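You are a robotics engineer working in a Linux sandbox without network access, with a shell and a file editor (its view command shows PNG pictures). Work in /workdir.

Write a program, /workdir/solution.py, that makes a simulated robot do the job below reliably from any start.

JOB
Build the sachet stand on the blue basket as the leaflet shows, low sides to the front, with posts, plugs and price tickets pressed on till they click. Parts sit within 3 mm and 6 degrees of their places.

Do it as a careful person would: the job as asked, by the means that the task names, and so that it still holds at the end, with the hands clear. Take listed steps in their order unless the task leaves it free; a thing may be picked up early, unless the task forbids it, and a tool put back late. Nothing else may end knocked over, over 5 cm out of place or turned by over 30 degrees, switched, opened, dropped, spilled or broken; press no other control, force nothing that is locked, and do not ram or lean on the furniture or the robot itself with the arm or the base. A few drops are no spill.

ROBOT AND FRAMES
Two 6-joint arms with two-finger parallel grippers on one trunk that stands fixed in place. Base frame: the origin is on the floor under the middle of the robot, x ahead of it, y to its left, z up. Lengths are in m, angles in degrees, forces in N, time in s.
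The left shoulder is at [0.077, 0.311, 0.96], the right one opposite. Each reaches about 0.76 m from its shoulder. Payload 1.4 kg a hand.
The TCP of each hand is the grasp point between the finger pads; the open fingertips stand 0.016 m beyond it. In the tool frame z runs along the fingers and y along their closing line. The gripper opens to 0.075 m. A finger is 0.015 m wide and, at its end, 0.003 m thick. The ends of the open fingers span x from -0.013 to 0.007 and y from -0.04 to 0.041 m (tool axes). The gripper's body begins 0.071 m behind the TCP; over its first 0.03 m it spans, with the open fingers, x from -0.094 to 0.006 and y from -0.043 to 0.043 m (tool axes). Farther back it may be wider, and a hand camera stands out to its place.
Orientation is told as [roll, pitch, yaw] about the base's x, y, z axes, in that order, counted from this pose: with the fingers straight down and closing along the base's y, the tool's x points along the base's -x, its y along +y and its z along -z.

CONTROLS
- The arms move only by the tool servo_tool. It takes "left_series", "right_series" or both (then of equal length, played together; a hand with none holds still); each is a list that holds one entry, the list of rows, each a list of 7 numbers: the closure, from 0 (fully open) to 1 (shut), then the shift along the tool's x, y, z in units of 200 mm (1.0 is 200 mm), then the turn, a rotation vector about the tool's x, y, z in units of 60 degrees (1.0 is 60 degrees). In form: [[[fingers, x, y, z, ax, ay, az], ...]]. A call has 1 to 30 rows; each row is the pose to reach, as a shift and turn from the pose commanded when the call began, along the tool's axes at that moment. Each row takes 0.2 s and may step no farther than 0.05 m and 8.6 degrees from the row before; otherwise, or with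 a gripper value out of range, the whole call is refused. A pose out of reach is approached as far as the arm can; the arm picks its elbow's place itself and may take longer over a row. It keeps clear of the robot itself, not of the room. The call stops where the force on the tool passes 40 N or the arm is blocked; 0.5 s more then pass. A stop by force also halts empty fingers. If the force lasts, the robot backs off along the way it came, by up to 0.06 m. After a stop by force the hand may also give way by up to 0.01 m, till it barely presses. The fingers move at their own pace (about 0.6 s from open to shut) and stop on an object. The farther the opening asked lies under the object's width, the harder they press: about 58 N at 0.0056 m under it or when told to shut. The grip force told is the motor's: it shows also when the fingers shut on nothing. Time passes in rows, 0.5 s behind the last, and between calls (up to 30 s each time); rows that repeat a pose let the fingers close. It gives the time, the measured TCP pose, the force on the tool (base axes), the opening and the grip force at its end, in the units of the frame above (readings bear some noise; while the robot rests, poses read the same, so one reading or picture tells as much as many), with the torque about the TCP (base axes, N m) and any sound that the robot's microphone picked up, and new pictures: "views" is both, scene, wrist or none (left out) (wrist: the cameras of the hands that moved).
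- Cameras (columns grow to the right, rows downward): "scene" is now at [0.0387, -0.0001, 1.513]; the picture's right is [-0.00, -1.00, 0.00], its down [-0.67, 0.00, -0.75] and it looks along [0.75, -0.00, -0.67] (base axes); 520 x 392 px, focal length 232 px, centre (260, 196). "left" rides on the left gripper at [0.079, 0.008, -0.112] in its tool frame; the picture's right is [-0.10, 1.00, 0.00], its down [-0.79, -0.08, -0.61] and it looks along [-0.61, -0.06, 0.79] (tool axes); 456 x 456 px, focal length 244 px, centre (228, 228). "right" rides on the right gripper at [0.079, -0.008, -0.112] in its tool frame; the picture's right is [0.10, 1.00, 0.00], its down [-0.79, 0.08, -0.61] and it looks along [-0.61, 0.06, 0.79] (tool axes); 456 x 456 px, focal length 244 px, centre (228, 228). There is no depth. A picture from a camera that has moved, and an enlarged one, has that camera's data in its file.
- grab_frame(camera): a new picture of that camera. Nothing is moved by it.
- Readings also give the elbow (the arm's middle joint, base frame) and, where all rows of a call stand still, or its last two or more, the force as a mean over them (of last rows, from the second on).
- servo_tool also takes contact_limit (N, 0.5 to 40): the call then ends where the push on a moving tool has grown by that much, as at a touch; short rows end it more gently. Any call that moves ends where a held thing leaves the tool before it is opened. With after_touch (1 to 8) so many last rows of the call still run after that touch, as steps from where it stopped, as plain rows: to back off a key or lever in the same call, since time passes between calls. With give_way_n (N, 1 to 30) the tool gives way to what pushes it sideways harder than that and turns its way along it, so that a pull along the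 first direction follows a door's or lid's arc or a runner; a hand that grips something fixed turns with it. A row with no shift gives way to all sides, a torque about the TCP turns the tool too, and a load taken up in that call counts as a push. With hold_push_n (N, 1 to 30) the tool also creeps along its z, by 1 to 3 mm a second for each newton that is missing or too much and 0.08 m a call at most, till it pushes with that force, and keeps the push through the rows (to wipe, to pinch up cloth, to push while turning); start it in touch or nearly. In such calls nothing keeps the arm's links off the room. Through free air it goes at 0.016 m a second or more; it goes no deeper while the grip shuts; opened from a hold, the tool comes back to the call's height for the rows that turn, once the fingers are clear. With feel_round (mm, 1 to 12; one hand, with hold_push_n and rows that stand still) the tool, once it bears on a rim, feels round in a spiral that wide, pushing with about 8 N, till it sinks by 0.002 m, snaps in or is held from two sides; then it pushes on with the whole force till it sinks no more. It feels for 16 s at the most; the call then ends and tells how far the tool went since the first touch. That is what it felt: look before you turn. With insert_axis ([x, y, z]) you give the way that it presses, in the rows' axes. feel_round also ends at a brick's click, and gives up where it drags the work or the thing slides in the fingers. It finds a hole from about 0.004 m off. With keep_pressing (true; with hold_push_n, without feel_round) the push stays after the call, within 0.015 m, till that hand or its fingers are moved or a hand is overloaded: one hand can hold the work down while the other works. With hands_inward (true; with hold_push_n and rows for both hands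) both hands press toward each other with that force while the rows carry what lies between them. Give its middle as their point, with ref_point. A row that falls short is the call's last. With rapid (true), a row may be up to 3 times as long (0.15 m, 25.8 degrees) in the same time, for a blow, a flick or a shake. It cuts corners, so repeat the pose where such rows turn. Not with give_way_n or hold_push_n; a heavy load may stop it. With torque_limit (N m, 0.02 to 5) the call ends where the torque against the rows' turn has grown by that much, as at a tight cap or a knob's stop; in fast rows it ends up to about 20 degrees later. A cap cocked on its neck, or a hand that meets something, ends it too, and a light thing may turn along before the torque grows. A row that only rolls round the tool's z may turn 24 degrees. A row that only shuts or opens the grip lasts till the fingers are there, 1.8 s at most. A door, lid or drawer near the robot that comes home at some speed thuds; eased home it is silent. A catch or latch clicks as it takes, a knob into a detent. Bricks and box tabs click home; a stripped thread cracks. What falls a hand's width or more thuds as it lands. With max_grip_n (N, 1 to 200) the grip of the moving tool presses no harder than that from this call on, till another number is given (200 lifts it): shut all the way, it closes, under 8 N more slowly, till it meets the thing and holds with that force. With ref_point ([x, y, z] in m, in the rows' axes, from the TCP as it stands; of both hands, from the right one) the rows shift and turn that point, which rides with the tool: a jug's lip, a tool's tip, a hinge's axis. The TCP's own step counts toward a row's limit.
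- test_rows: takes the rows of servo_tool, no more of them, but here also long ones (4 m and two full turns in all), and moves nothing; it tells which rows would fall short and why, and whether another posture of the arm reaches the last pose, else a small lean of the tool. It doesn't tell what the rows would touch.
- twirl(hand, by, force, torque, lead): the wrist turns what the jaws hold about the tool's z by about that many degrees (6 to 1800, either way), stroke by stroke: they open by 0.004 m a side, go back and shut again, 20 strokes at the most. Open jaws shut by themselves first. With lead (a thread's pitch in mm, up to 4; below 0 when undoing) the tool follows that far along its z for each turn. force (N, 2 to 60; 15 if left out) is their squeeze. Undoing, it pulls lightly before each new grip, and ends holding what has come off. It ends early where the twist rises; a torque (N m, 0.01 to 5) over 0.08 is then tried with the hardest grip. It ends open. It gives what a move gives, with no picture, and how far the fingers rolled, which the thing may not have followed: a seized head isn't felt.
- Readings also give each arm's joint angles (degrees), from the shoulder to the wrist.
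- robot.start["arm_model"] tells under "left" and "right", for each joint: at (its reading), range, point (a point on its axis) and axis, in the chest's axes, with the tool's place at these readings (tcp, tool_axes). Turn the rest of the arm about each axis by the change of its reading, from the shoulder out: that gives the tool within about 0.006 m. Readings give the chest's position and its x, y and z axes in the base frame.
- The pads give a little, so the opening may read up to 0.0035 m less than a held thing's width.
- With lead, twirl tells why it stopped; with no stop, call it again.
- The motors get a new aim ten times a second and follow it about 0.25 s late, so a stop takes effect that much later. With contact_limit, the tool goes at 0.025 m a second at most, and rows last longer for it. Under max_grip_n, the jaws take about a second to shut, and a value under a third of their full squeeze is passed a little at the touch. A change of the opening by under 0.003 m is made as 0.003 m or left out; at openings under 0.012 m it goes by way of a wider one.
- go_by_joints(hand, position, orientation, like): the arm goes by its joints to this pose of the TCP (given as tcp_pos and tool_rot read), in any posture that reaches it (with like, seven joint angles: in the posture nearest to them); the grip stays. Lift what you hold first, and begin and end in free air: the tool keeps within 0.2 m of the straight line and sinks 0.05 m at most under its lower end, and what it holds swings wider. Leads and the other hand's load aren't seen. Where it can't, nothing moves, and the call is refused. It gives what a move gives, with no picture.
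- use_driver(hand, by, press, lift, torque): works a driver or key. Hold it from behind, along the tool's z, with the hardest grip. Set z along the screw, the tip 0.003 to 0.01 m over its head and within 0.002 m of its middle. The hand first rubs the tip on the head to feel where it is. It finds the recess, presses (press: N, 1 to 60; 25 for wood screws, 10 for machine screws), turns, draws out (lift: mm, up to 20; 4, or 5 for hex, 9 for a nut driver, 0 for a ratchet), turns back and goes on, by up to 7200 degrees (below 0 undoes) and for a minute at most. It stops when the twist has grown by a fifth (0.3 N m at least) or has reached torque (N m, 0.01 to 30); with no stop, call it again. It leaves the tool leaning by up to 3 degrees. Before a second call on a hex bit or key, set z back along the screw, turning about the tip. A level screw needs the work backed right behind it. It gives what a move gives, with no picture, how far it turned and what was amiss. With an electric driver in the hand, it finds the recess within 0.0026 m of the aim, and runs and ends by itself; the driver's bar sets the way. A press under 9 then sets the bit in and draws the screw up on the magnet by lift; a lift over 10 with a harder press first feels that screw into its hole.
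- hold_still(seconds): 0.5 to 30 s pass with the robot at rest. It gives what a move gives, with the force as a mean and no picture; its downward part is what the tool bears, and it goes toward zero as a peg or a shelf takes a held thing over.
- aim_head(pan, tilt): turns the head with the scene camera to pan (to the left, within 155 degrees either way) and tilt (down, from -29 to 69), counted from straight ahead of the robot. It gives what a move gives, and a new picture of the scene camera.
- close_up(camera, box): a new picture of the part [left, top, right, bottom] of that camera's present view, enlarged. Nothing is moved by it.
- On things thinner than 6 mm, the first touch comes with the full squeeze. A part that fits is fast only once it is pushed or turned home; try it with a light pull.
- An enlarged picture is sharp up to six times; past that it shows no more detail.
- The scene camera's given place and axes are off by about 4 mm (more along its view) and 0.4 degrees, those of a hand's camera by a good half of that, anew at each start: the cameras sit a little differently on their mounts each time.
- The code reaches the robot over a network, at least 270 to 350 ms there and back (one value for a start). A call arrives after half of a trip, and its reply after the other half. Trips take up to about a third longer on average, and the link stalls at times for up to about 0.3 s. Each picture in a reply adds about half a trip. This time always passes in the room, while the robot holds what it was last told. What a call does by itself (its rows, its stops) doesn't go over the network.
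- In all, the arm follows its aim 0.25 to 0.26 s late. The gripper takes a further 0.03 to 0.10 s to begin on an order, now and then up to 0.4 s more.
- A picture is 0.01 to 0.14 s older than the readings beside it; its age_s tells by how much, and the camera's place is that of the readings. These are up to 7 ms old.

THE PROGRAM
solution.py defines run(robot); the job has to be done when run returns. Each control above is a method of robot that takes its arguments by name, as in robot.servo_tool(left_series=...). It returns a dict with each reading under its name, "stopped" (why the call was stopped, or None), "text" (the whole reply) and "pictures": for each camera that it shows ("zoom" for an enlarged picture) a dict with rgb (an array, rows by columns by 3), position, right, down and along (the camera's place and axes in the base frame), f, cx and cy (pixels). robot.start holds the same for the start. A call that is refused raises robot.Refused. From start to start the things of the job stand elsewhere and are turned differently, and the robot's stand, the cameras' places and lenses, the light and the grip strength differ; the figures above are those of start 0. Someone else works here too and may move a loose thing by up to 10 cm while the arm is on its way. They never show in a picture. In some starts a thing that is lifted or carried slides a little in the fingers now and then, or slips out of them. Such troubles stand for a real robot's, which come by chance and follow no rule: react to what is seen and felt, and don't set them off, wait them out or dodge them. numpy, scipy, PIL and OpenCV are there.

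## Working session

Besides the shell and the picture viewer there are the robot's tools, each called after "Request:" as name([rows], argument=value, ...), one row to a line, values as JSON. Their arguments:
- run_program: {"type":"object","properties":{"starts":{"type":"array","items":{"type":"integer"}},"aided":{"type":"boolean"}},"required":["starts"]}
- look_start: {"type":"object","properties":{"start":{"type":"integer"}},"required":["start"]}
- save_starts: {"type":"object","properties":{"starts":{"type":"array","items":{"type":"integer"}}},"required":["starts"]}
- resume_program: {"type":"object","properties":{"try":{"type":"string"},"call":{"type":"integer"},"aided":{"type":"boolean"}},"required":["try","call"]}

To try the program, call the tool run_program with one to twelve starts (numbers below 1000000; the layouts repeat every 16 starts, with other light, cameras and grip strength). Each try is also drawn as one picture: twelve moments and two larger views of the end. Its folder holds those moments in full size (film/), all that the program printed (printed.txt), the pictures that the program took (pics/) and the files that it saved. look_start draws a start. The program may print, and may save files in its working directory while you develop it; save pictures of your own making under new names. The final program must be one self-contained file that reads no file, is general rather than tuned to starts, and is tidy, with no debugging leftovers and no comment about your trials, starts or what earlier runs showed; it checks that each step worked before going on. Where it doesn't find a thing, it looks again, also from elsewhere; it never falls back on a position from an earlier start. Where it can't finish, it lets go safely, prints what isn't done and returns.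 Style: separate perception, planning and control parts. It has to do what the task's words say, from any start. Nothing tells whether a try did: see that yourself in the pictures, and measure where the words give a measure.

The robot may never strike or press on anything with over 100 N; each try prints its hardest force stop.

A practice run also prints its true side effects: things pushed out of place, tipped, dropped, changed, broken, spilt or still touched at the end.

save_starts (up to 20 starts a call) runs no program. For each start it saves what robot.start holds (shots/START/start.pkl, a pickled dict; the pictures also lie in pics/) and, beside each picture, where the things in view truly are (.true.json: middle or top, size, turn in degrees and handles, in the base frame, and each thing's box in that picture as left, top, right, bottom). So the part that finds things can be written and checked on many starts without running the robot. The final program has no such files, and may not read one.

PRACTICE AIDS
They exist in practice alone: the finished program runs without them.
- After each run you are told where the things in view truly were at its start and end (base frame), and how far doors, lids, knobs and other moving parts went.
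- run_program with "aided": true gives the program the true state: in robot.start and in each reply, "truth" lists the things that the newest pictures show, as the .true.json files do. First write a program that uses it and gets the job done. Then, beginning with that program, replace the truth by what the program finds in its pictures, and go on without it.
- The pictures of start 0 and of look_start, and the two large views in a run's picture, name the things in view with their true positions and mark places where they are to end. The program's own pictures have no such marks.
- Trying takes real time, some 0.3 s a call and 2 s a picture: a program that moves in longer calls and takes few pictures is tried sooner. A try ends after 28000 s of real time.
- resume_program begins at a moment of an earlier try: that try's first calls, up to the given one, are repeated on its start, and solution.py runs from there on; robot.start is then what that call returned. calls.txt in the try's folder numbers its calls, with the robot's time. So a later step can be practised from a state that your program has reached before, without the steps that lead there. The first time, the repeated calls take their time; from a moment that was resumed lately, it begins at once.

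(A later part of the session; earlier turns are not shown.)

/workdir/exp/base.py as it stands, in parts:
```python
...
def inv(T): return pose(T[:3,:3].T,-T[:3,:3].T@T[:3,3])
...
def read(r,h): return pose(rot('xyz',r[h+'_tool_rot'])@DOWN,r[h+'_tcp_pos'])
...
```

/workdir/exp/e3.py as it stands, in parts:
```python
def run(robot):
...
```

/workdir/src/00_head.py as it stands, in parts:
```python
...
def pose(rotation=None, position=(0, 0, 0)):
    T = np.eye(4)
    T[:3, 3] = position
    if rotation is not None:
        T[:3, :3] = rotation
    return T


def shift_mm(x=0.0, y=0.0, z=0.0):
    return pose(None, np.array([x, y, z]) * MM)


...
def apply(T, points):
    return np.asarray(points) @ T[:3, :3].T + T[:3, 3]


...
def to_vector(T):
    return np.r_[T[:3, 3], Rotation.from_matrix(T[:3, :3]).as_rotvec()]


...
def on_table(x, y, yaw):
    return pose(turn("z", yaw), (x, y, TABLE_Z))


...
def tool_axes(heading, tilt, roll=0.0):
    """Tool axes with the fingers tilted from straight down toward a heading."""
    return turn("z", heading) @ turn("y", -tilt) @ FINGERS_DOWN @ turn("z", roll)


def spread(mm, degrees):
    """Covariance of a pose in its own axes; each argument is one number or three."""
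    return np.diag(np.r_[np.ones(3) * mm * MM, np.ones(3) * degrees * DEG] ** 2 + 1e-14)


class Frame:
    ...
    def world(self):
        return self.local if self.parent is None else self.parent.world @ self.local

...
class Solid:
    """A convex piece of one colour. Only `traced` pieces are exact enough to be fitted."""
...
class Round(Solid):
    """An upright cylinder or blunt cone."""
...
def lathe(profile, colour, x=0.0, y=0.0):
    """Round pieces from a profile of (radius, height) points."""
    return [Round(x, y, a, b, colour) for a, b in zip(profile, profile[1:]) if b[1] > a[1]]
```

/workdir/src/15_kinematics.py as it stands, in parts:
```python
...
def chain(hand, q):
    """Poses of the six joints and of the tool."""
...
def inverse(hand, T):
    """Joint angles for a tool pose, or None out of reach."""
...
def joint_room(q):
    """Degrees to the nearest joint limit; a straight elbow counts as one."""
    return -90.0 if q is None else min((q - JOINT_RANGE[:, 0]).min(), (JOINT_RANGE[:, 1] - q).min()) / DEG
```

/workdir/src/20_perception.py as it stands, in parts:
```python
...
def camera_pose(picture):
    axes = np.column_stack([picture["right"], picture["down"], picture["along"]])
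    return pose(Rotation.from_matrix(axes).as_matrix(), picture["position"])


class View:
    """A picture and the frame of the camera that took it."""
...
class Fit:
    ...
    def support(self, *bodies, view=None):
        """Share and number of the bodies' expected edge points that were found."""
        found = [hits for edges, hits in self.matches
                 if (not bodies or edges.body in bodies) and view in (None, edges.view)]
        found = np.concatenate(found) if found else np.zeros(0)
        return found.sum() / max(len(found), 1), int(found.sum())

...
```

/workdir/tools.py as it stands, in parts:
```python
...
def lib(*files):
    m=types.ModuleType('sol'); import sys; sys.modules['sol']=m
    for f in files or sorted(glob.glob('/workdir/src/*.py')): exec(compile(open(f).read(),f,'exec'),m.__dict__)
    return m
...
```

```bash
cd /workdir
cat > src/10_models.py <<'E'
# ======================================================================================
# Models. Origins lie in the middle of a thing's foot; x points to its back, y to its left.
# ======================================================================================

CORNERS = {"rear left": (60, 95), "rear right": (60, -95), "front left": (-60, 95), "front right": (-60, -95)}
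RIM = 44.0
LOW_RIM = 30.0
FLOOR = 4.0
PEG = 13.0
TIER = 100.0
CLIP = 18.0
TICKET_LEFT = 45.0


def both(half):
    return -half, half


def basket(colour):
    solids = [box(both(61.5), both(96.5), (0, FLOOR), colour)]
    for xs, ys, top in (((58.5, 61.5), both(85), RIM), ((-61.5, -58.5), both(85), LOW_RIM),
                        (both(50), (93.5, 96.5), RIM), (both(50), (-96.5, -93.5), RIM)):
        solids += [box(xs, ys, (FLOOR, 8), colour), box(xs, ys, (8, top - 6), colour, False),
                   box(xs, ys, (top - 6, top), colour)]
    for x, y in CORNERS.values():
        solids += lathe([(11, 0), (11, RIM)], colour, x, y)
    return solids


def post(colour):
    return lathe([(4, 0), (6, 2), (6, PEG), (9, PEG), (9, 69), (4.7, 69), (4.7, 77), (2.7, 81)], colour)


def plug():
    return lathe([(4, 0), (6, 2), (6, PEG), (11, PEG), (11, 26.2), (8, 31.2)], "white")


def ticket(colour):
    return [box(both(4.8), both(19), (CLIP, 34), colour), box((-4.8, -1.8), both(19), (0, CLIP), colour),
            box((1.8, 4.8), both(19), (0, CLIP), colour)]


def divider():
    return [box(both(57.5), both(1.5), (0, 30), "white"), box(both(24), both(1.5), (30, 52), "white")]


def header():
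    legs = [lathe([(3, 0), (5, 3), (5, PEG), (8, PEG), (8, 63), (5.5, 65.3)], "yellow", 0, y) for y in both(95)]
    return legs[0] + legs[1] + [box(both(1.8), both(88), (21, 62), "yellow")]


def post_rack():
    return [box(both(42), both(82), (0, 21), "wood")]


def ticket_rack():
    return [box(both(20), both(85), (0, 11.7), "wood"), box(both(1.5), both(82), (11.7, 29.3), "wood")]


def divider_rack():
    rails = [box(both(40), (y + side * 2, y + side * 8), (8, 20), "wood") for y in (-40, 0, 40) for side in (-1, 1)]
    return [box(both(45), both(60), (0, 8), "wood")] + rails


def plug_rack():
    return [box(both(22), both(42), (0, 21), "wood")]


def header_rack():
    return [box(both(16), both(112), (0, 21), "wood")]


def finger(side):
    """One finger in the tool's axes, with its pad in the plane y = 0."""
    cuts = [(12.3, -3.3, -0.8, 1.8), (0, -16.6, -0.2, 3.9), (-15, -30.7, 0.7, 6.8), (-35, -51.2, 2.5, 15.3),
            (-44, -68, 3, 21), (-50, -95, 3, 22), (-58, -95, 3, 22)]
    rings = [[(x, side * y, z) for x in (7.7, back) for y in (inner, outer)] for z, back, inner, outer in cuts]
    return [Solid(a + b, "dark", traced=k < 3) for k, (a, b) in enumerate(zip(rings, rings[1:]))]


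def palm():
    """The gripper behind its fingers, in the tool's axes."""
    return [box((-95, 7), both(48), (-72, -54), "dark", False), box((-94, 6), both(43), (-86, -72), "dark", False),
            Round(-44, 0, (31, -200), (31, -86), "dark", False), box((-15, 72), both(8), (-125, -117), "dark", False)]


def camera_case():
    return [box(both(11), both(11), (-22, -1), "dark", False)]


def surface_points(solids, spacing_mm):
    """Points spread over the faces of solids."""
    step, points = spacing_mm * MM, []
    for solid in solids:
        for a, b, c in solid.corners[ConvexHull(solid.corners).simplices]:
            count = int(np.linalg.norm([a - b, b - c, c - a], axis=1).max() / step) + 1
            i, j = np.triu_indices(count + 1)
            points.append((np.outer(i, a) + np.outer(j - i, b) + np.outer(count - j, c)) / count)
    points = np.vstack([solid.corners for solid in solids] + points)
    return points[np.unique(np.floor(points / step), axis=0, return_index=True)[1]]


E
cat > exp/layouts.py <<'E'
from tools import *
import collections
def layout(i):
    T={}
    for c in ['scene','left','right']:
        for t in json.load(open(f'shots/{i}/pics/000_{c}.true.json'))['things']: T[(t['name'],tuple(t['centre']))]=t
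    g=collections.defaultdict(list)
    for (n,c),t in T.items(): g[n].append(list(c[:2])+[t['yaw']+90])
    m={n:np.mean(v,0) for n,v in g.items()}
    def off(a,dx,dy): c,s=np.cos(a[2]/57.3),np.sin(a[2]/57.3); return a+[c*dx-s*dy,s*dx+c*dy,0]
    return dict(blue=m['blue basket'],red=m['red basket'],green=m['green basket'],header=m['header sign'],post=off(m['blue post'],.022,0),ticket=(m['blue price ticket']+m['red price ticket'])/2,divider=off(np.array(max(g['basket divider'],key=lambda a:a[1])),0,-.04))
E
cat > exp/t10.py <<'E'
from layouts import *
from scipy.spatial import cKDTree
S=lib(*sorted(glob.glob('src/[01]*.py')))
sp=S.surface_points
B=sp(S.basket('blue'),3);PO=sp(S.post('blue'),3);HR=sp(S.header_rack(),3)
stand=np.vstack([B+[0,0,z] for z in(0,.1,.2)]+[PO+[x*1e-3,y*1e-3,z] for x,y in S.CORNERS.values() for z in(.031,.131)])
def grip(h,w):
    s=1 if h=='left' else -1
    M=np.array([[-.0974*s,-.787,-.609,.0798],[.9952,-.077*s,-.0597*s,.008*s],[0,-.612,.791,-.112],[0,0,0,1]])
    return np.vstack([sp(S.finger(k),5)+[0,k*w/2,0] for k in(-1,1)]+[sp(S.palm(),9),S.apply(M,sp(S.camera_case(),5))])
G={h:grip(h,.026) for h in S.HANDS}
def best(H,cloud):
    tr=cKDTree(cloud); res={}
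    for h,end,sg in(('right',-95,1),('left',95,-1),('right',95,-1)):
        b=(-99,)
        for a in range(20,75,5):
            for tilt in(58,62,65,68,71):
                T=H@S.pose(S.tool_axes(sg*a,tilt),(0,end*1e-3,.056))@S.shift_mm(0,0,-max(4,12.5-(8*np.sin(a/57.3)-1.8)/np.cos(a/57.3)))
                q=S.inverse(h,T)
                if S.joint_room(q)<0: continue
                ch=S.chain(h,q); slack=516.2-1e3*np.linalg.norm(ch[3][:3,3]-ch[1][:3,3])
                P=S.apply(T,G[h]); c=1e3*min(tr.query(P,distance_upper_bound=.03)[0].min(),P[:,2].min()-.74)
                b=max(b,(round(min(c,slack*1.5)),a,tilt,round(c),round(slack)))
        if b[0]>-99: res[h[0]+('L' if end>0 else 'R')]=b[1:]
    return str(res).replace(' ','').replace("'",'')
for i in range(16):
    L=layout(i);T={k:S.on_table(*v) for k,v in L.items()}; H=T['header']@S.shift_mm(0,0,8)
    d=[np.linalg.norm((S.apply(H,[0,y,0])-S.ARM_BASE[h])[:2]) for h,y in(('right',-.095),('left',.095))]
    r=S.apply(T['header'],HR)
    print(i,'%.3f %.3f yaw %d'%(*d,L['header'][2]),'end',best(H,np.vstack([r,S.apply(T['blue'],stand)])),'start',best(H,np.vstack([r]+[S.apply(T[c],B) for c in('blue','red','green')])),'free',best(H,r))
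E
./py exp/t10.py
```

```text
0 0.727 0.751 yaw 0 end {rR:(40,71,1,7),lL:(30,71,1,3)} start {rR:(20,65,27,17),lL:(25,71,10,6)} free {rR:(20,65,27,17),lL:(25,71,10,6)}
1 0.706 0.739 yaw 1 end {rR:(50,71,2,3),lL:(40,71,3,8)} start {rR:(20,58,9,18),lL:(25,68,19,13)} free {rR:(25,62,36,25),lL:(25,68,19,13)}
2 0.717 0.774 yaw -9 end {rR:(50,71,1,13)} start {rR:(20,62,23,21)} free {rR:(20,62,36,21)}
3 0.716 0.757 yaw 6 end {rR:(20,65,27,21),lL:(30,71,0,1)} start {rR:(25,65,17,14),lL:(30,71,1,1)} free {rR:(20,65,27,21),lL:(30,71,10,1)}
4 0.708 0.807 yaw -17 end {rR:(60,68,13,8)} start {rR:(25,62,28,30)} free {rR:(25,62,36,30)}
5 0.717 0.715 yaw 7 end {rR:(40,68,1,1),lL:(60,71,8,5)} start {rR:(20,65,23,24),lL:(25,62,36,22)} free {rR:(25,65,27,18),lL:(25,62,36,22)}
6 0.715 0.743 yaw 0 end {rR:(45,68,1,3),lL:(25,71,1,15)} start {rR:(20,58,7,10),lL:(35,68,2,1)} free {rR:(20,62,36,22),lL:(20,68,19,10)}
7 0.707 0.750 yaw -4 end {rR:(40,71,1,32),lL:(30,71,1,2)} start {rR:(30,62,29,25),lL:(20,71,10,9)} free {rR:(25,62,36,29),lL:(20,71,10,9)}
8 0.699 0.725 yaw 1 end {rR:(50,71,1,12),lL:(45,65,1,1)} start {rR:(20,58,13,26),lL:(25,65,27,20)} free {rR:(20,58,48,26),lL:(25,65,27,20)}
9 0.728 0.745 yaw 8 end {rR:(30,71,1,7),lL:(40,68,1,2)} start {rR:(20,65,5,9),lL:(25,71,10,12)} free {rR:(20,68,19,16),lL:(35,71,10,11)}
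10 0.785 0.750 yaw 29 end {lL:(60,71,0,1),rL:(25,71,1,5)} start {lL:(50,71,6,3),rL:(20,68,15,5)} free {lL:(50,71,8,3),rL:(20,71,10,11)}
11 0.688 0.731 yaw -1 end {rR:(55,71,1,12),lL:(45,71,1,7)} start {rR:(20,58,48,37),lL:(20,65,27,15)} free {rR:(20,58,48,37),lL:(20,65,27,15)}
12 0.746 0.763 yaw 8 end {rR:(20,71,10,3)} start {rR:(20,71,1,3)} free {rR:(20,71,10,3)}
13 0.719 0.751 yaw 1 end {rR:(45,71,2,1),lL:(35,71,0,1)} start {rR:(20,65,20,24),lL:(25,71,10,7)} free {rR:(25,65,27,20),lL:(25,71,10,7)}
14 0.732 0.751 yaw 2 end {rR:(30,65,1,2),lL:(30,71,6,5)} start {rR:(20,68,19,19),lL:(20,71,4,8)} free {rR:(25,68,19,14),lL:(25,71,10,7)}
15 0.699 0.799 yaw -18 end {rR:(70,71,1,4)} start {rR:(30,58,22,26)} free {rR:(30,58,47,26)}
```

```bash
cd /workdir
cat > exp/t11.py <<'E'
from tools import *
import base,t1
S=t1.S;F=S.Frame
np.set_printoptions(suppress=True,linewidth=200,precision=2)
W=t1.world(); loc,C=pickle.load(open('exp/w11.pkl','rb'))
for k in W: W[k].local=loc[k]
L=pickle.load(open('runs/005_start11/log.pkl','rb'))
for i in(2,3,6,7):
    cam=F('c',local=C[1].copy()); p=L[i]['r']['pictures']['zoom']; v=S.View(p,cam,1.)
    f=S.Fit([v],W.values(),W.values(),{cam:S.spread(10,0)}).run(False); print(p['f'],S.to_vector(S.inv(C[1])@cam.local)[:3]*1e3,f.support())
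L=pickle.load(open('runs/006_start11/log.pkl','rb'))
for l in L[:14]:
    r=l['r']
    if 'right' not in r.get('pictures',{}): continue
    H=F('h',S.palm(),base.read(r,'right')); p=r['pictures']['right']
    cam=F('c',local=S.inv(H.local)@S.camera_pose(p),parent=H); c0=cam.local.copy()
    s=pickle.load(open('shots/11/start.pkl','rb')); fs=[F('f',S.finger(k),S.shift_mm(0,k*37.5),H) for k in(-1,1)]
    S.Fit([S.View(s['pictures']['right'],cam,1.)],fs,fs,{cam:S.spread(2,.2)}).run()
    for f in fs: f.local=np.eye(4)
    v=S.View(p,cam,1.); sc=list(W.values())+fs+[H]
    for k in range(2): f=S.Fit([v],W.values(),sc,{H:S.spread(8,2)}).run()
    print(l['tag'],(cam.local-c0)[:3,3]*1e3,f.support(),'tip height',(S.apply(H.world,[.0077,0,.0123])[2]-.74)*1e3,np.sqrt(np.diag(f.posterior))[:3]*1e3,S.inverse('right',H.world)*57.3-S.inverse('right',base.read(r,'right'))*57.3)
E
./py exp/t11.py
```

```text
1039.6 [ 0.01 -0.23 -0.39] (np.float64(0.9088649544324772), 1097)
1039.6 [ 0.   -0.23 -0.42] (np.float64(0.9020234291799787), 847)
2079.3 [-0.02 -0.24 -0.18] (np.float64(0.9034981905910736), 749)
1455.5 [ 0.01 -0.22 -0.53] (np.float64(0.9618055555555556), 831)Traceback (most recent call last):
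  File "/workdir/exp/t11.py", line 22, in <module>
    print(l['tag'],(cam.local-c0)[:3,3]*1e3,f.support(),'tip height',(S.apply(H.world,[.0077,0,.0123])[2]-.74)*1e3,np.sqrt(np.diag(f.posterior))[:3]*1e3,S.inverse('right',H.world)*57.3-S.inverse('right',base.read(r,'right'))*57.3)
                                                                                                                                                         ^^^^^^^^^
AttributeError: module 'sol' has no attribute 'inverse'
```

```bash
cd /workdir && ls -la . src exp runs && cat src/00_head.py
```

```text
.:
total 56
drwxr-xr-x  8 agent agent 4096 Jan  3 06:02 .
drwxr-xr-x 22 root  root  4096 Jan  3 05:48 ..
drwxr-xr-x  2 agent agent 4096 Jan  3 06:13 exp
-rw-r--r--  1 agent agent  727 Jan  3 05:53 mont.py
drwxr-xr-x  2 agent agent 4096 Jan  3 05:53 pics
-rwxr-xr-x  1 agent agent  116 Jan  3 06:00 py
drwxr-xr-x  7 agent agent 4096 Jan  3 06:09 runs
drwxr-xr-x 18 agent agent 4096 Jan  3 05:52 shots
-rw-r--r--  1 agent agent 4356 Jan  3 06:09 solution.py
drwxr-xr-x  2 agent agent 4096 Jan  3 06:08 src
drwxr-xr-x  3 agent agent 4096 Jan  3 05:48 start0
-rw-r--r--  1 agent agent 2453 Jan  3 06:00 tools.py

exp:
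total 96
drwxr-xr-x 2 agent agent  4096 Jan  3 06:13 .
drwxr-xr-x 8 agent agent  4096 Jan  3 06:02 ..
-rw-r--r-- 1 agent agent  3428 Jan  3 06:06 ba.py
-rw-r--r-- 1 agent agent  2063 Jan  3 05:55 base.py
-rw-r--r-- 1 agent agent 11711 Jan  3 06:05 d5.pkl
-rw-r--r-- 1 agent agent  1291 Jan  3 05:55 e1.py
-rw-r--r-- 1 agent agent  2242 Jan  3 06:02 e2.py
-rw-r--r-- 1 agent agent  2293 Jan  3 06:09 e3.py
-rw-r--r-- 1 agent agent   732 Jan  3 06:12 layouts.py
-rw-r--r-- 1 agent agent  1880 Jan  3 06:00 t1.py
-rw-r--r-- 1 agent agent  1886 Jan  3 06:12 t10.py
-rw-r--r-- 1 agent agent  1377 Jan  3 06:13 t11.py
-rw-r--r-- 1 agent agent  1178 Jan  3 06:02 t2.py
-rw-r--r-- 1 agent agent  1133 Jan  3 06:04 t3.py
-rw-r--r-- 1 agent agent  3228 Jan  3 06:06 t4.py
-rw-r--r-- 1 agent agent  2210 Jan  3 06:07 t5.py
-rw-r--r-- 1 agent agent   927 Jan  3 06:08 t6.py
-rw-r--r-- 1 agent agent   893 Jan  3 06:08 t7.py
-rw-r--r-- 1 agent agent   778 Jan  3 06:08 t8.py
-rw-r--r-- 1 agent agent   701 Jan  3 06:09 t9.py
-rw-r--r-- 1 agent agent  6939 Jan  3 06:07 w11.pkl

runs:
total 28
drwxr-xr-x 7 agent agent 4096 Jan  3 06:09 .
drwxr-xr-x 8 agent agent 4096 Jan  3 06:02 ..
drwxr-xr-x 3 agent agent 4096 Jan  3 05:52 002_start1
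drwxr-xr-x 4 agent agent 4096 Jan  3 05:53 003_start11
drwxr-xr-x 4 agent agent 4096 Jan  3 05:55 004_start11
drwxr-xr-x 4 agent agent 4096 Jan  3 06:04 005_start11
drwxr-xr-x 4 agent agent 4096 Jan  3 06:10 006_start11

src:
total 40
drwxr-xr-x 2 agent agent  4096 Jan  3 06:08 .
drwxr-xr-x 8 agent agent  4096 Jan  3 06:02 ..
-rw-r--r-- 1 agent agent  7543 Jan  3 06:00 00_head.py
-rw-r--r-- 1 agent agent  3826 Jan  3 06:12 10_models.py
-rw-r--r-- 1 agent agent  2403 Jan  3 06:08 15_kinematics.py
-rw-r--r-- 1 agent agent 14166 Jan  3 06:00 20_perception.py
"""Builds the three-tier sachet stand with two soft, roughly calibrated arms.

Parts of this file: geometry, models, perception, planning, control, the job.
Poses are 4x4 matrices in metres; the shapes of things are written in millimetres.
"""
import itertools

import cv2
import numpy as np
from scipy.spatial import ConvexHull
from scipy.spatial.transform import Rotation

MM = 1e-3
DEG = np.pi / 180
TABLE_Z = 0.74
HANDS = ("left", "right")


# ======================================================================================
# Geometry
# ======================================================================================

FINGERS_DOWN = np.diag([-1.0, 1.0, -1.0])
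UP = np.array([0.0, 0.0, 1.0])


def pose(rotation=None, position=(0, 0, 0)):
    T = np.eye(4)
    T[:3, 3] = position
    if rotation is not None:
        T[:3, :3] = rotation
    return T


def shift_mm(x=0.0, y=0.0, z=0.0):
    return pose(None, np.array([x, y, z]) * MM)


def inv(T):
    return pose(T[:3, :3].T, -T[:3, :3].T @ T[:3, 3])


def apply(T, points):
    return np.asarray(points) @ T[:3, :3].T + T[:3, 3]


def turn(axis, degrees):
    i, j = {"x": (1, 2), "y": (2, 0), "z": (0, 1)}[axis]
    R = np.eye(3)
    R[i, i] = R[j, j] = np.cos(degrees * DEG)
    R[j, i] = np.sin(degrees * DEG)
    R[i, j] = -R[j, i]
    return R


def from_vector(v):
    """Pose from (shift, rotation vector)."""
    return pose(Rotation.from_rotvec(v[3:]).as_matrix(), v[:3])


def to_vector(T):
    return np.r_[T[:3, 3], Rotation.from_matrix(T[:3, :3]).as_rotvec()]


def between(A, B, share):
    return A @ from_vector(share * to_vector(inv(A) @ B))


def unit(v):
    return v / np.maximum(np.linalg.norm(v, axis=-1, keepdims=True), 1e-12)


def on_table(x, y, yaw):
    return pose(turn("z", yaw), (x, y, TABLE_Z))


def yaw_of(T):
    return np.arctan2(T[1, 0], T[0, 0]) / DEG


def lean_of(T):
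    return np.arccos(np.clip(T[2, 2], -1, 1)) / DEG


def tool_axes(heading, tilt, roll=0.0):
    """Tool axes with the fingers tilted from straight down toward a heading."""
    return turn("z", heading) @ turn("y", -tilt) @ FINGERS_DOWN @ turn("z", roll)


def spread(mm, degrees):
    """Covariance of a pose in its own axes; each argument is one number or three."""
    return np.diag(np.r_[np.ones(3) * mm * MM, np.ones(3) * degrees * DEG] ** 2 + 1e-14)


class Frame:
    """A pose that rides on a parent frame, with the solids that ride on it."""

    def __init__(self, name, solids=(), local=None, parent=None):
        self.name, self.solids, self.parent = name, list(solids), parent
        self.local = np.eye(4) if local is None else local

    @property
    def world(self):
        return self.local if self.parent is None else self.parent.world @ self.local

    def put(self, world):
        self.local = world.copy() if self.parent is None else inv(self.parent.world) @ world

    def attach(self, parent):
        world = self.world
        self.parent = parent
        self.put(world)

    def rides_on(self, other):
        return self is other or (self.parent is not None and self.parent.rides_on(other))


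class Solid:
    """A convex piece of one colour. Only `traced` pieces are exact enough to be fitted."""

    def __init__(self, corners_mm, colour, traced=True):
        self.corners = np.asarray(corners_mm, float) * MM
        self.colour, self.traced = colour, traced
        hull = ConvexHull(self.corners)
        self.planes = np.unique(np.round(hull.equations, 7), axis=0)
        self.low, self.high = self.corners.min(0), self.corners.max(0)
        self.edges = sorted({
            tuple(sorted(np.delete(simplex, k)))
            for face, simplex in enumerate(hull.simplices)
            for k, other in enumerate(hull.neighbors[face])
            if hull.equations[face, :3] @ hull.equations[other, :3] < 0.9999})

    def distance(self, points):
        """Lower bound of the distance of points from the solid; negative inside."""
        return (points @ self.planes[:, :3].T + self.planes[:, 3]).max(-1)

    def hit(self, eye, rays, shrink):
        """Distance along each ray to the solid (inf at a miss) and the normal there."""
        slope = rays @ self.planes[:, :3].T + 1e-13
        reach = -(self.planes[:, :3] @ eye + self.planes[:, 3] + shrink) / slope
        entries = np.where(slope < 0, reach, -np.inf)
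        entry, leave = entries.max(1), np.where(slope > 0, reach, np.inf).min(1)
        return np.where((entry < leave) & (entry > 0), entry, np.inf), self.planes[entries.argmax(1), :3]

    def outline(self, eye, step):
        """Points and tangents of all lines that may show as edges from the eye."""
        return _joined([_line(self.corners[i], self.corners[j], step) for i, j in self.edges])


class Round(Solid):
    """An upright cylinder or blunt cone."""

    def __init__(self, x, y, bottom, top, colour, traced=True):
        angles = np.arange(16) * np.pi / 8
        super().__init__([(x + r * np.cos(a), y + r * np.sin(a), z) for r, z in (bottom, top) for a in angles],
                         colour, traced)
        self.rings = [(np.array([x, y, z]) * MM, r * MM) for r, z in (bottom, top)]

    def hit(self, eye, rays, shrink):
        (c0, r0), (c1, r1) = self.rings
        start, height = eye - c0, c1[2] - c0[2]
        flare = (r1 - r0) / height
        radius = r0 - shrink + flare * start[2]
        a = rays[:, 0] ** 2 + rays[:, 1] ** 2 - (flare * rays[:, 2]) ** 2 + 1e-13
        b = rays[:, :2] @ start[:2] - flare * rays[:, 2] * radius
        c = start[:2] @ start[:2] - radius ** 2
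        ends = (np.array([[shrink], [height - shrink]]) - start[2]) / (rays[:, 2] + 1e-13)
        near, far = ends.min(0), ends.max(0)
        on_end = a * near ** 2 + 2 * b * near + c <= 0
        root = b * b - a * c
        side = (-b - np.sqrt(np.abs(root))) / a
        reach = np.where(on_end, near, np.where((root > 0) & (side > near) & (side < far), side, np.inf))
        normals = unit(np.c_[unit(start[:2] + side[:, None] * rays[:, :2]), np.full(len(rays), -flare)])
        normals[on_end] = UP * np.sign(start[2])
        return np.where(reach > 0, reach, np.inf), normals

    def outline(self, eye, step):
        (c0, r0), (c1, r1) = self.rings
        lines = [_circle(centre, r, step) for centre, r in self.rings]
        away = eye - c0
        cosine = (r0 + (r1 - r0) * away[2] / (c1[2] - c0[2])) / max(np.hypot(*away[:2]), 1e-9)
        if abs(cosine) < 1:
            for angle in np.arctan2(away[1], away[0]) + np.arccos(cosine) * np.array([-1, 1]):
                out = np.array([np.cos(angle), np.sin(angle), 0])
                lines.append(_line(c0 + r0 * out, c1 + r1 * out, step))
        return _joined(lines)


def _line(a, b, step):
    count = int(np.clip(round(np.linalg.norm(b - a) / step), 1, 40))
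    return a + np.outer((np.arange(count) + 0.5) / count, b - a), np.tile(unit(b - a), (count, 1))


def _circle(centre, radius, step):
    count = int(np.clip(2 * np.pi * radius / step, 8, 48))
    a = np.arange(count) * 2 * np.pi / count
    return centre + radius * np.c_[np.cos(a), np.sin(a), 0 * a], np.c_[-np.sin(a), np.cos(a), 0 * a]


def _joined(lines):
    return tuple(np.vstack(column) for column in zip(*lines))


def box(xs, ys, zs, colour, traced=True):
    return Solid(list(itertools.product(xs, ys, zs)), colour, traced)


def lathe(profile, colour, x=0.0, y=0.0):
    """Round pieces from a profile of (radius, height) points."""
    return [Round(x, y, a, b, colour) for a, b in zip(profile, profile[1:]) if b[1] > a[1]]
```

```bash
cd /workdir && cat src/10_models.py src/15_kinematics.py
```

```text
# ======================================================================================
# Models. Origins lie in the middle of a thing's foot; x points to its back, y to its left.
# ======================================================================================

CORNERS = {"rear left": (60, 95), "rear right": (60, -95), "front left": (-60, 95), "front right": (-60, -95)}
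RIM = 44.0
LOW_RIM = 30.0
FLOOR = 4.0
PEG = 13.0
TIER = 100.0
CLIP = 18.0
TICKET_LEFT = 45.0


def both(half):
    return -half, half


def basket(colour):
    solids = [box(both(61.5), both(96.5), (0, FLOOR), colour)]
    for xs, ys, top in (((58.5, 61.5), both(85), RIM), ((-61.5, -58.5), both(85), LOW_RIM),
                        (both(50), (93.5, 96.5), RIM), (both(50), (-96.5, -93.5), RIM)):
        solids += [box(xs, ys, (FLOOR, 8), colour), box(xs, ys, (8, top - 6), colour, False),
                   box(xs, ys, (top - 6, top), colour)]
    for x, y in CORNERS.values():
        solids += lathe([(11, 0), (11, RIM)], colour, x, y)
    return solids


def post(colour):
    return lathe([(4, 0), (6, 2), (6, PEG), (9, PEG), (9, 69), (4.7, 69), (4.7, 77), (2.7, 81)], colour)


def plug():
    return lathe([(4, 0), (6, 2), (6, PEG), (11, PEG), (11, 26.2), (8, 31.2)], "white")


def ticket(colour):
    return [box(both(4.8), both(19), (CLIP, 34), colour), box((-4.8, -1.8), both(19), (0, CLIP), colour),
            box((1.8, 4.8), both(19), (0, CLIP), colour)]


def divider():
    return [box(both(57.5), both(1.5), (0, 30), "white"), box(both(24), both(1.5), (30, 52), "white")]


def header():
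    legs = [lathe([(3, 0), (5, 3), (5, PEG), (8, PEG), (8, 63), (5.5, 65.3)], "yellow", 0, y) for y in both(95)]
    return legs[0] + legs[1] + [box(both(1.8), both(88), (21, 62), "yellow")]


def post_rack():
    return [box(both(42), both(82), (0, 21), "wood")]


def ticket_rack():
    return [box(both(20), both(85), (0, 11.7), "wood"), box(both(1.5), both(82), (11.7, 29.3), "wood")]


def divider_rack():
    rails = [box(both(40), (y + side * 2, y + side * 8), (8, 20), "wood") for y in (-40, 0, 40) for side in (-1, 1)]
    return [box(both(45), both(60), (0, 8), "wood")] + rails


def plug_rack():
    return [box(both(22), both(42), (0, 21), "wood")]


def header_rack():
    return [box(both(16), both(112), (0, 21), "wood")]


def finger(side):
    """One finger in the tool's axes, with its pad in the plane y = 0."""
    cuts = [(12.3, -3.3, -0.8, 1.8), (0, -16.6, -0.2, 3.9), (-15, -30.7, 0.7, 6.8), (-35, -51.2, 2.5, 15.3),
            (-44, -68, 3, 21), (-50, -95, 3, 22), (-58, -95, 3, 22)]
    rings = [[(x, side * y, z) for x in (7.7, back) for y in (inner, outer)] for z, back, inner, outer in cuts]
    return [Solid(a + b, "dark", traced=k < 3) for k, (a, b) in enumerate(zip(rings, rings[1:]))]


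def palm():
    """The gripper behind its fingers, in the tool's axes."""
    return [box((-95, 7), both(48), (-72, -54), "dark", False), box((-94, 6), both(43), (-86, -72), "dark", False),
            Round(-44, 0, (31, -200), (31, -86), "dark", False), box((-15, 72), both(8), (-125, -117), "dark", False)]


def camera_case():
    return [box(both(11), both(11), (-22, -1), "dark", False)]


def surface_points(solids, spacing_mm):
    """Points spread over the faces of solids."""
    step, points = spacing_mm * MM, []
    for solid in solids:
        for a, b, c in solid.corners[ConvexHull(solid.corners).simplices]:
            count = int(np.linalg.norm([a - b, b - c, c - a], axis=1).max() / step) + 1
            i, j = np.triu_indices(count + 1)
            points.append((np.outer(i, a) + np.outer(j - i, b) + np.outer(count - j, c)) / count)
    points = np.vstack([solid.corners for solid in solids] + points)
    return points[np.unique(np.floor(points / step), axis=0, return_index=True)[1]]


# ======================================================================================
# The arm. Joints: heading, shoulder, elbow, wrist pitch, wrist yaw, roll (radians).
# ======================================================================================

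ARM_BASE = {"left": np.array([0.06, 0.3, 0.96]), "right": np.array([0.06, -0.3, 0.96])}
JOINT_AXES = "zyyyxz"
LINKS = np.array([[20, 0, 0], [0, 0, 264], [-60, 0, 245], [0, 0, 74], [0, 0, 0], [44, 0, 166.6]]) * MM
JOINT_RANGE = np.array([[-140, 140], [-88, 118], [14, 175], [-88, 88], [-88, 88], [-118, 118]]) * DEG


def chain(hand, q):
    """Poses of the six joints and of the tool."""
    poses = [pose(None, ARM_BASE[hand])]
    for axis, angle, link in zip(JOINT_AXES, q, LINKS):
        poses[-1] = poses[-1] @ pose(turn(axis, angle / DEG))
        poses.append(poses[-1] @ pose(None, link))
    return poses


def forward(hand, q):
    return chain(hand, q)[-1]


def jacobian(hand, q):
    """Motion of the tool along and about its own axes per joint."""
    *joints, tool = chain(hand, q)
    local = np.array([inv(tool) @ T for T in joints])
    axes = np.array([T[:3, "xyz".index(axis)] for T, axis in zip(local, JOINT_AXES)])
    return np.c_[np.cross(local[:, :3, 3], axes), axes].T


def inverse(hand, T):
    """Joint angles for a tool pose, or None out of reach."""
    wrist = T[:3, 3] - T[:3, :3] @ LINKS[5] - ARM_BASE[hand]
    heading = np.arctan2(wrist[1], wrist[0])
    R = turn("z", -heading / DEG) @ T[:3, :3]
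    pitch = np.arctan2(R[0, 2], R[2, 2]) % (2 * np.pi)
    out = np.hypot(*wrist[:2]) - LINKS[0, 0] - LINKS[3, 2] * np.sin(pitch)
    up = wrist[2] - LINKS[3, 2] * np.cos(pitch)
    upper, fore = LINKS[1, 2], np.linalg.norm(LINKS[2])
    cosine = (out ** 2 + up ** 2 - upper ** 2 - fore ** 2) / (2 * upper * fore)
    if abs(cosine) > 1:
        return None
    bend = np.arccos(cosine)
    shoulder = np.arctan2(out, up) - np.arctan2(fore * np.sin(bend), upper + fore * cosine)
    elbow = bend - np.arctan2(LINKS[2, 0], LINKS[2, 2])
    return np.array([heading, shoulder, elbow, pitch - shoulder - elbow,
                     -np.arcsin(np.clip(R[1, 2], -1, 1)), np.arctan2(R[1, 0], R[1, 1])])


def joint_room(q):
    """Degrees to the nearest joint limit; a straight elbow counts as one."""
    return -90.0 if q is None else min((q - JOINT_RANGE[:, 0]).min(), (JOINT_RANGE[:, 1] - q).min()) / DEG
```

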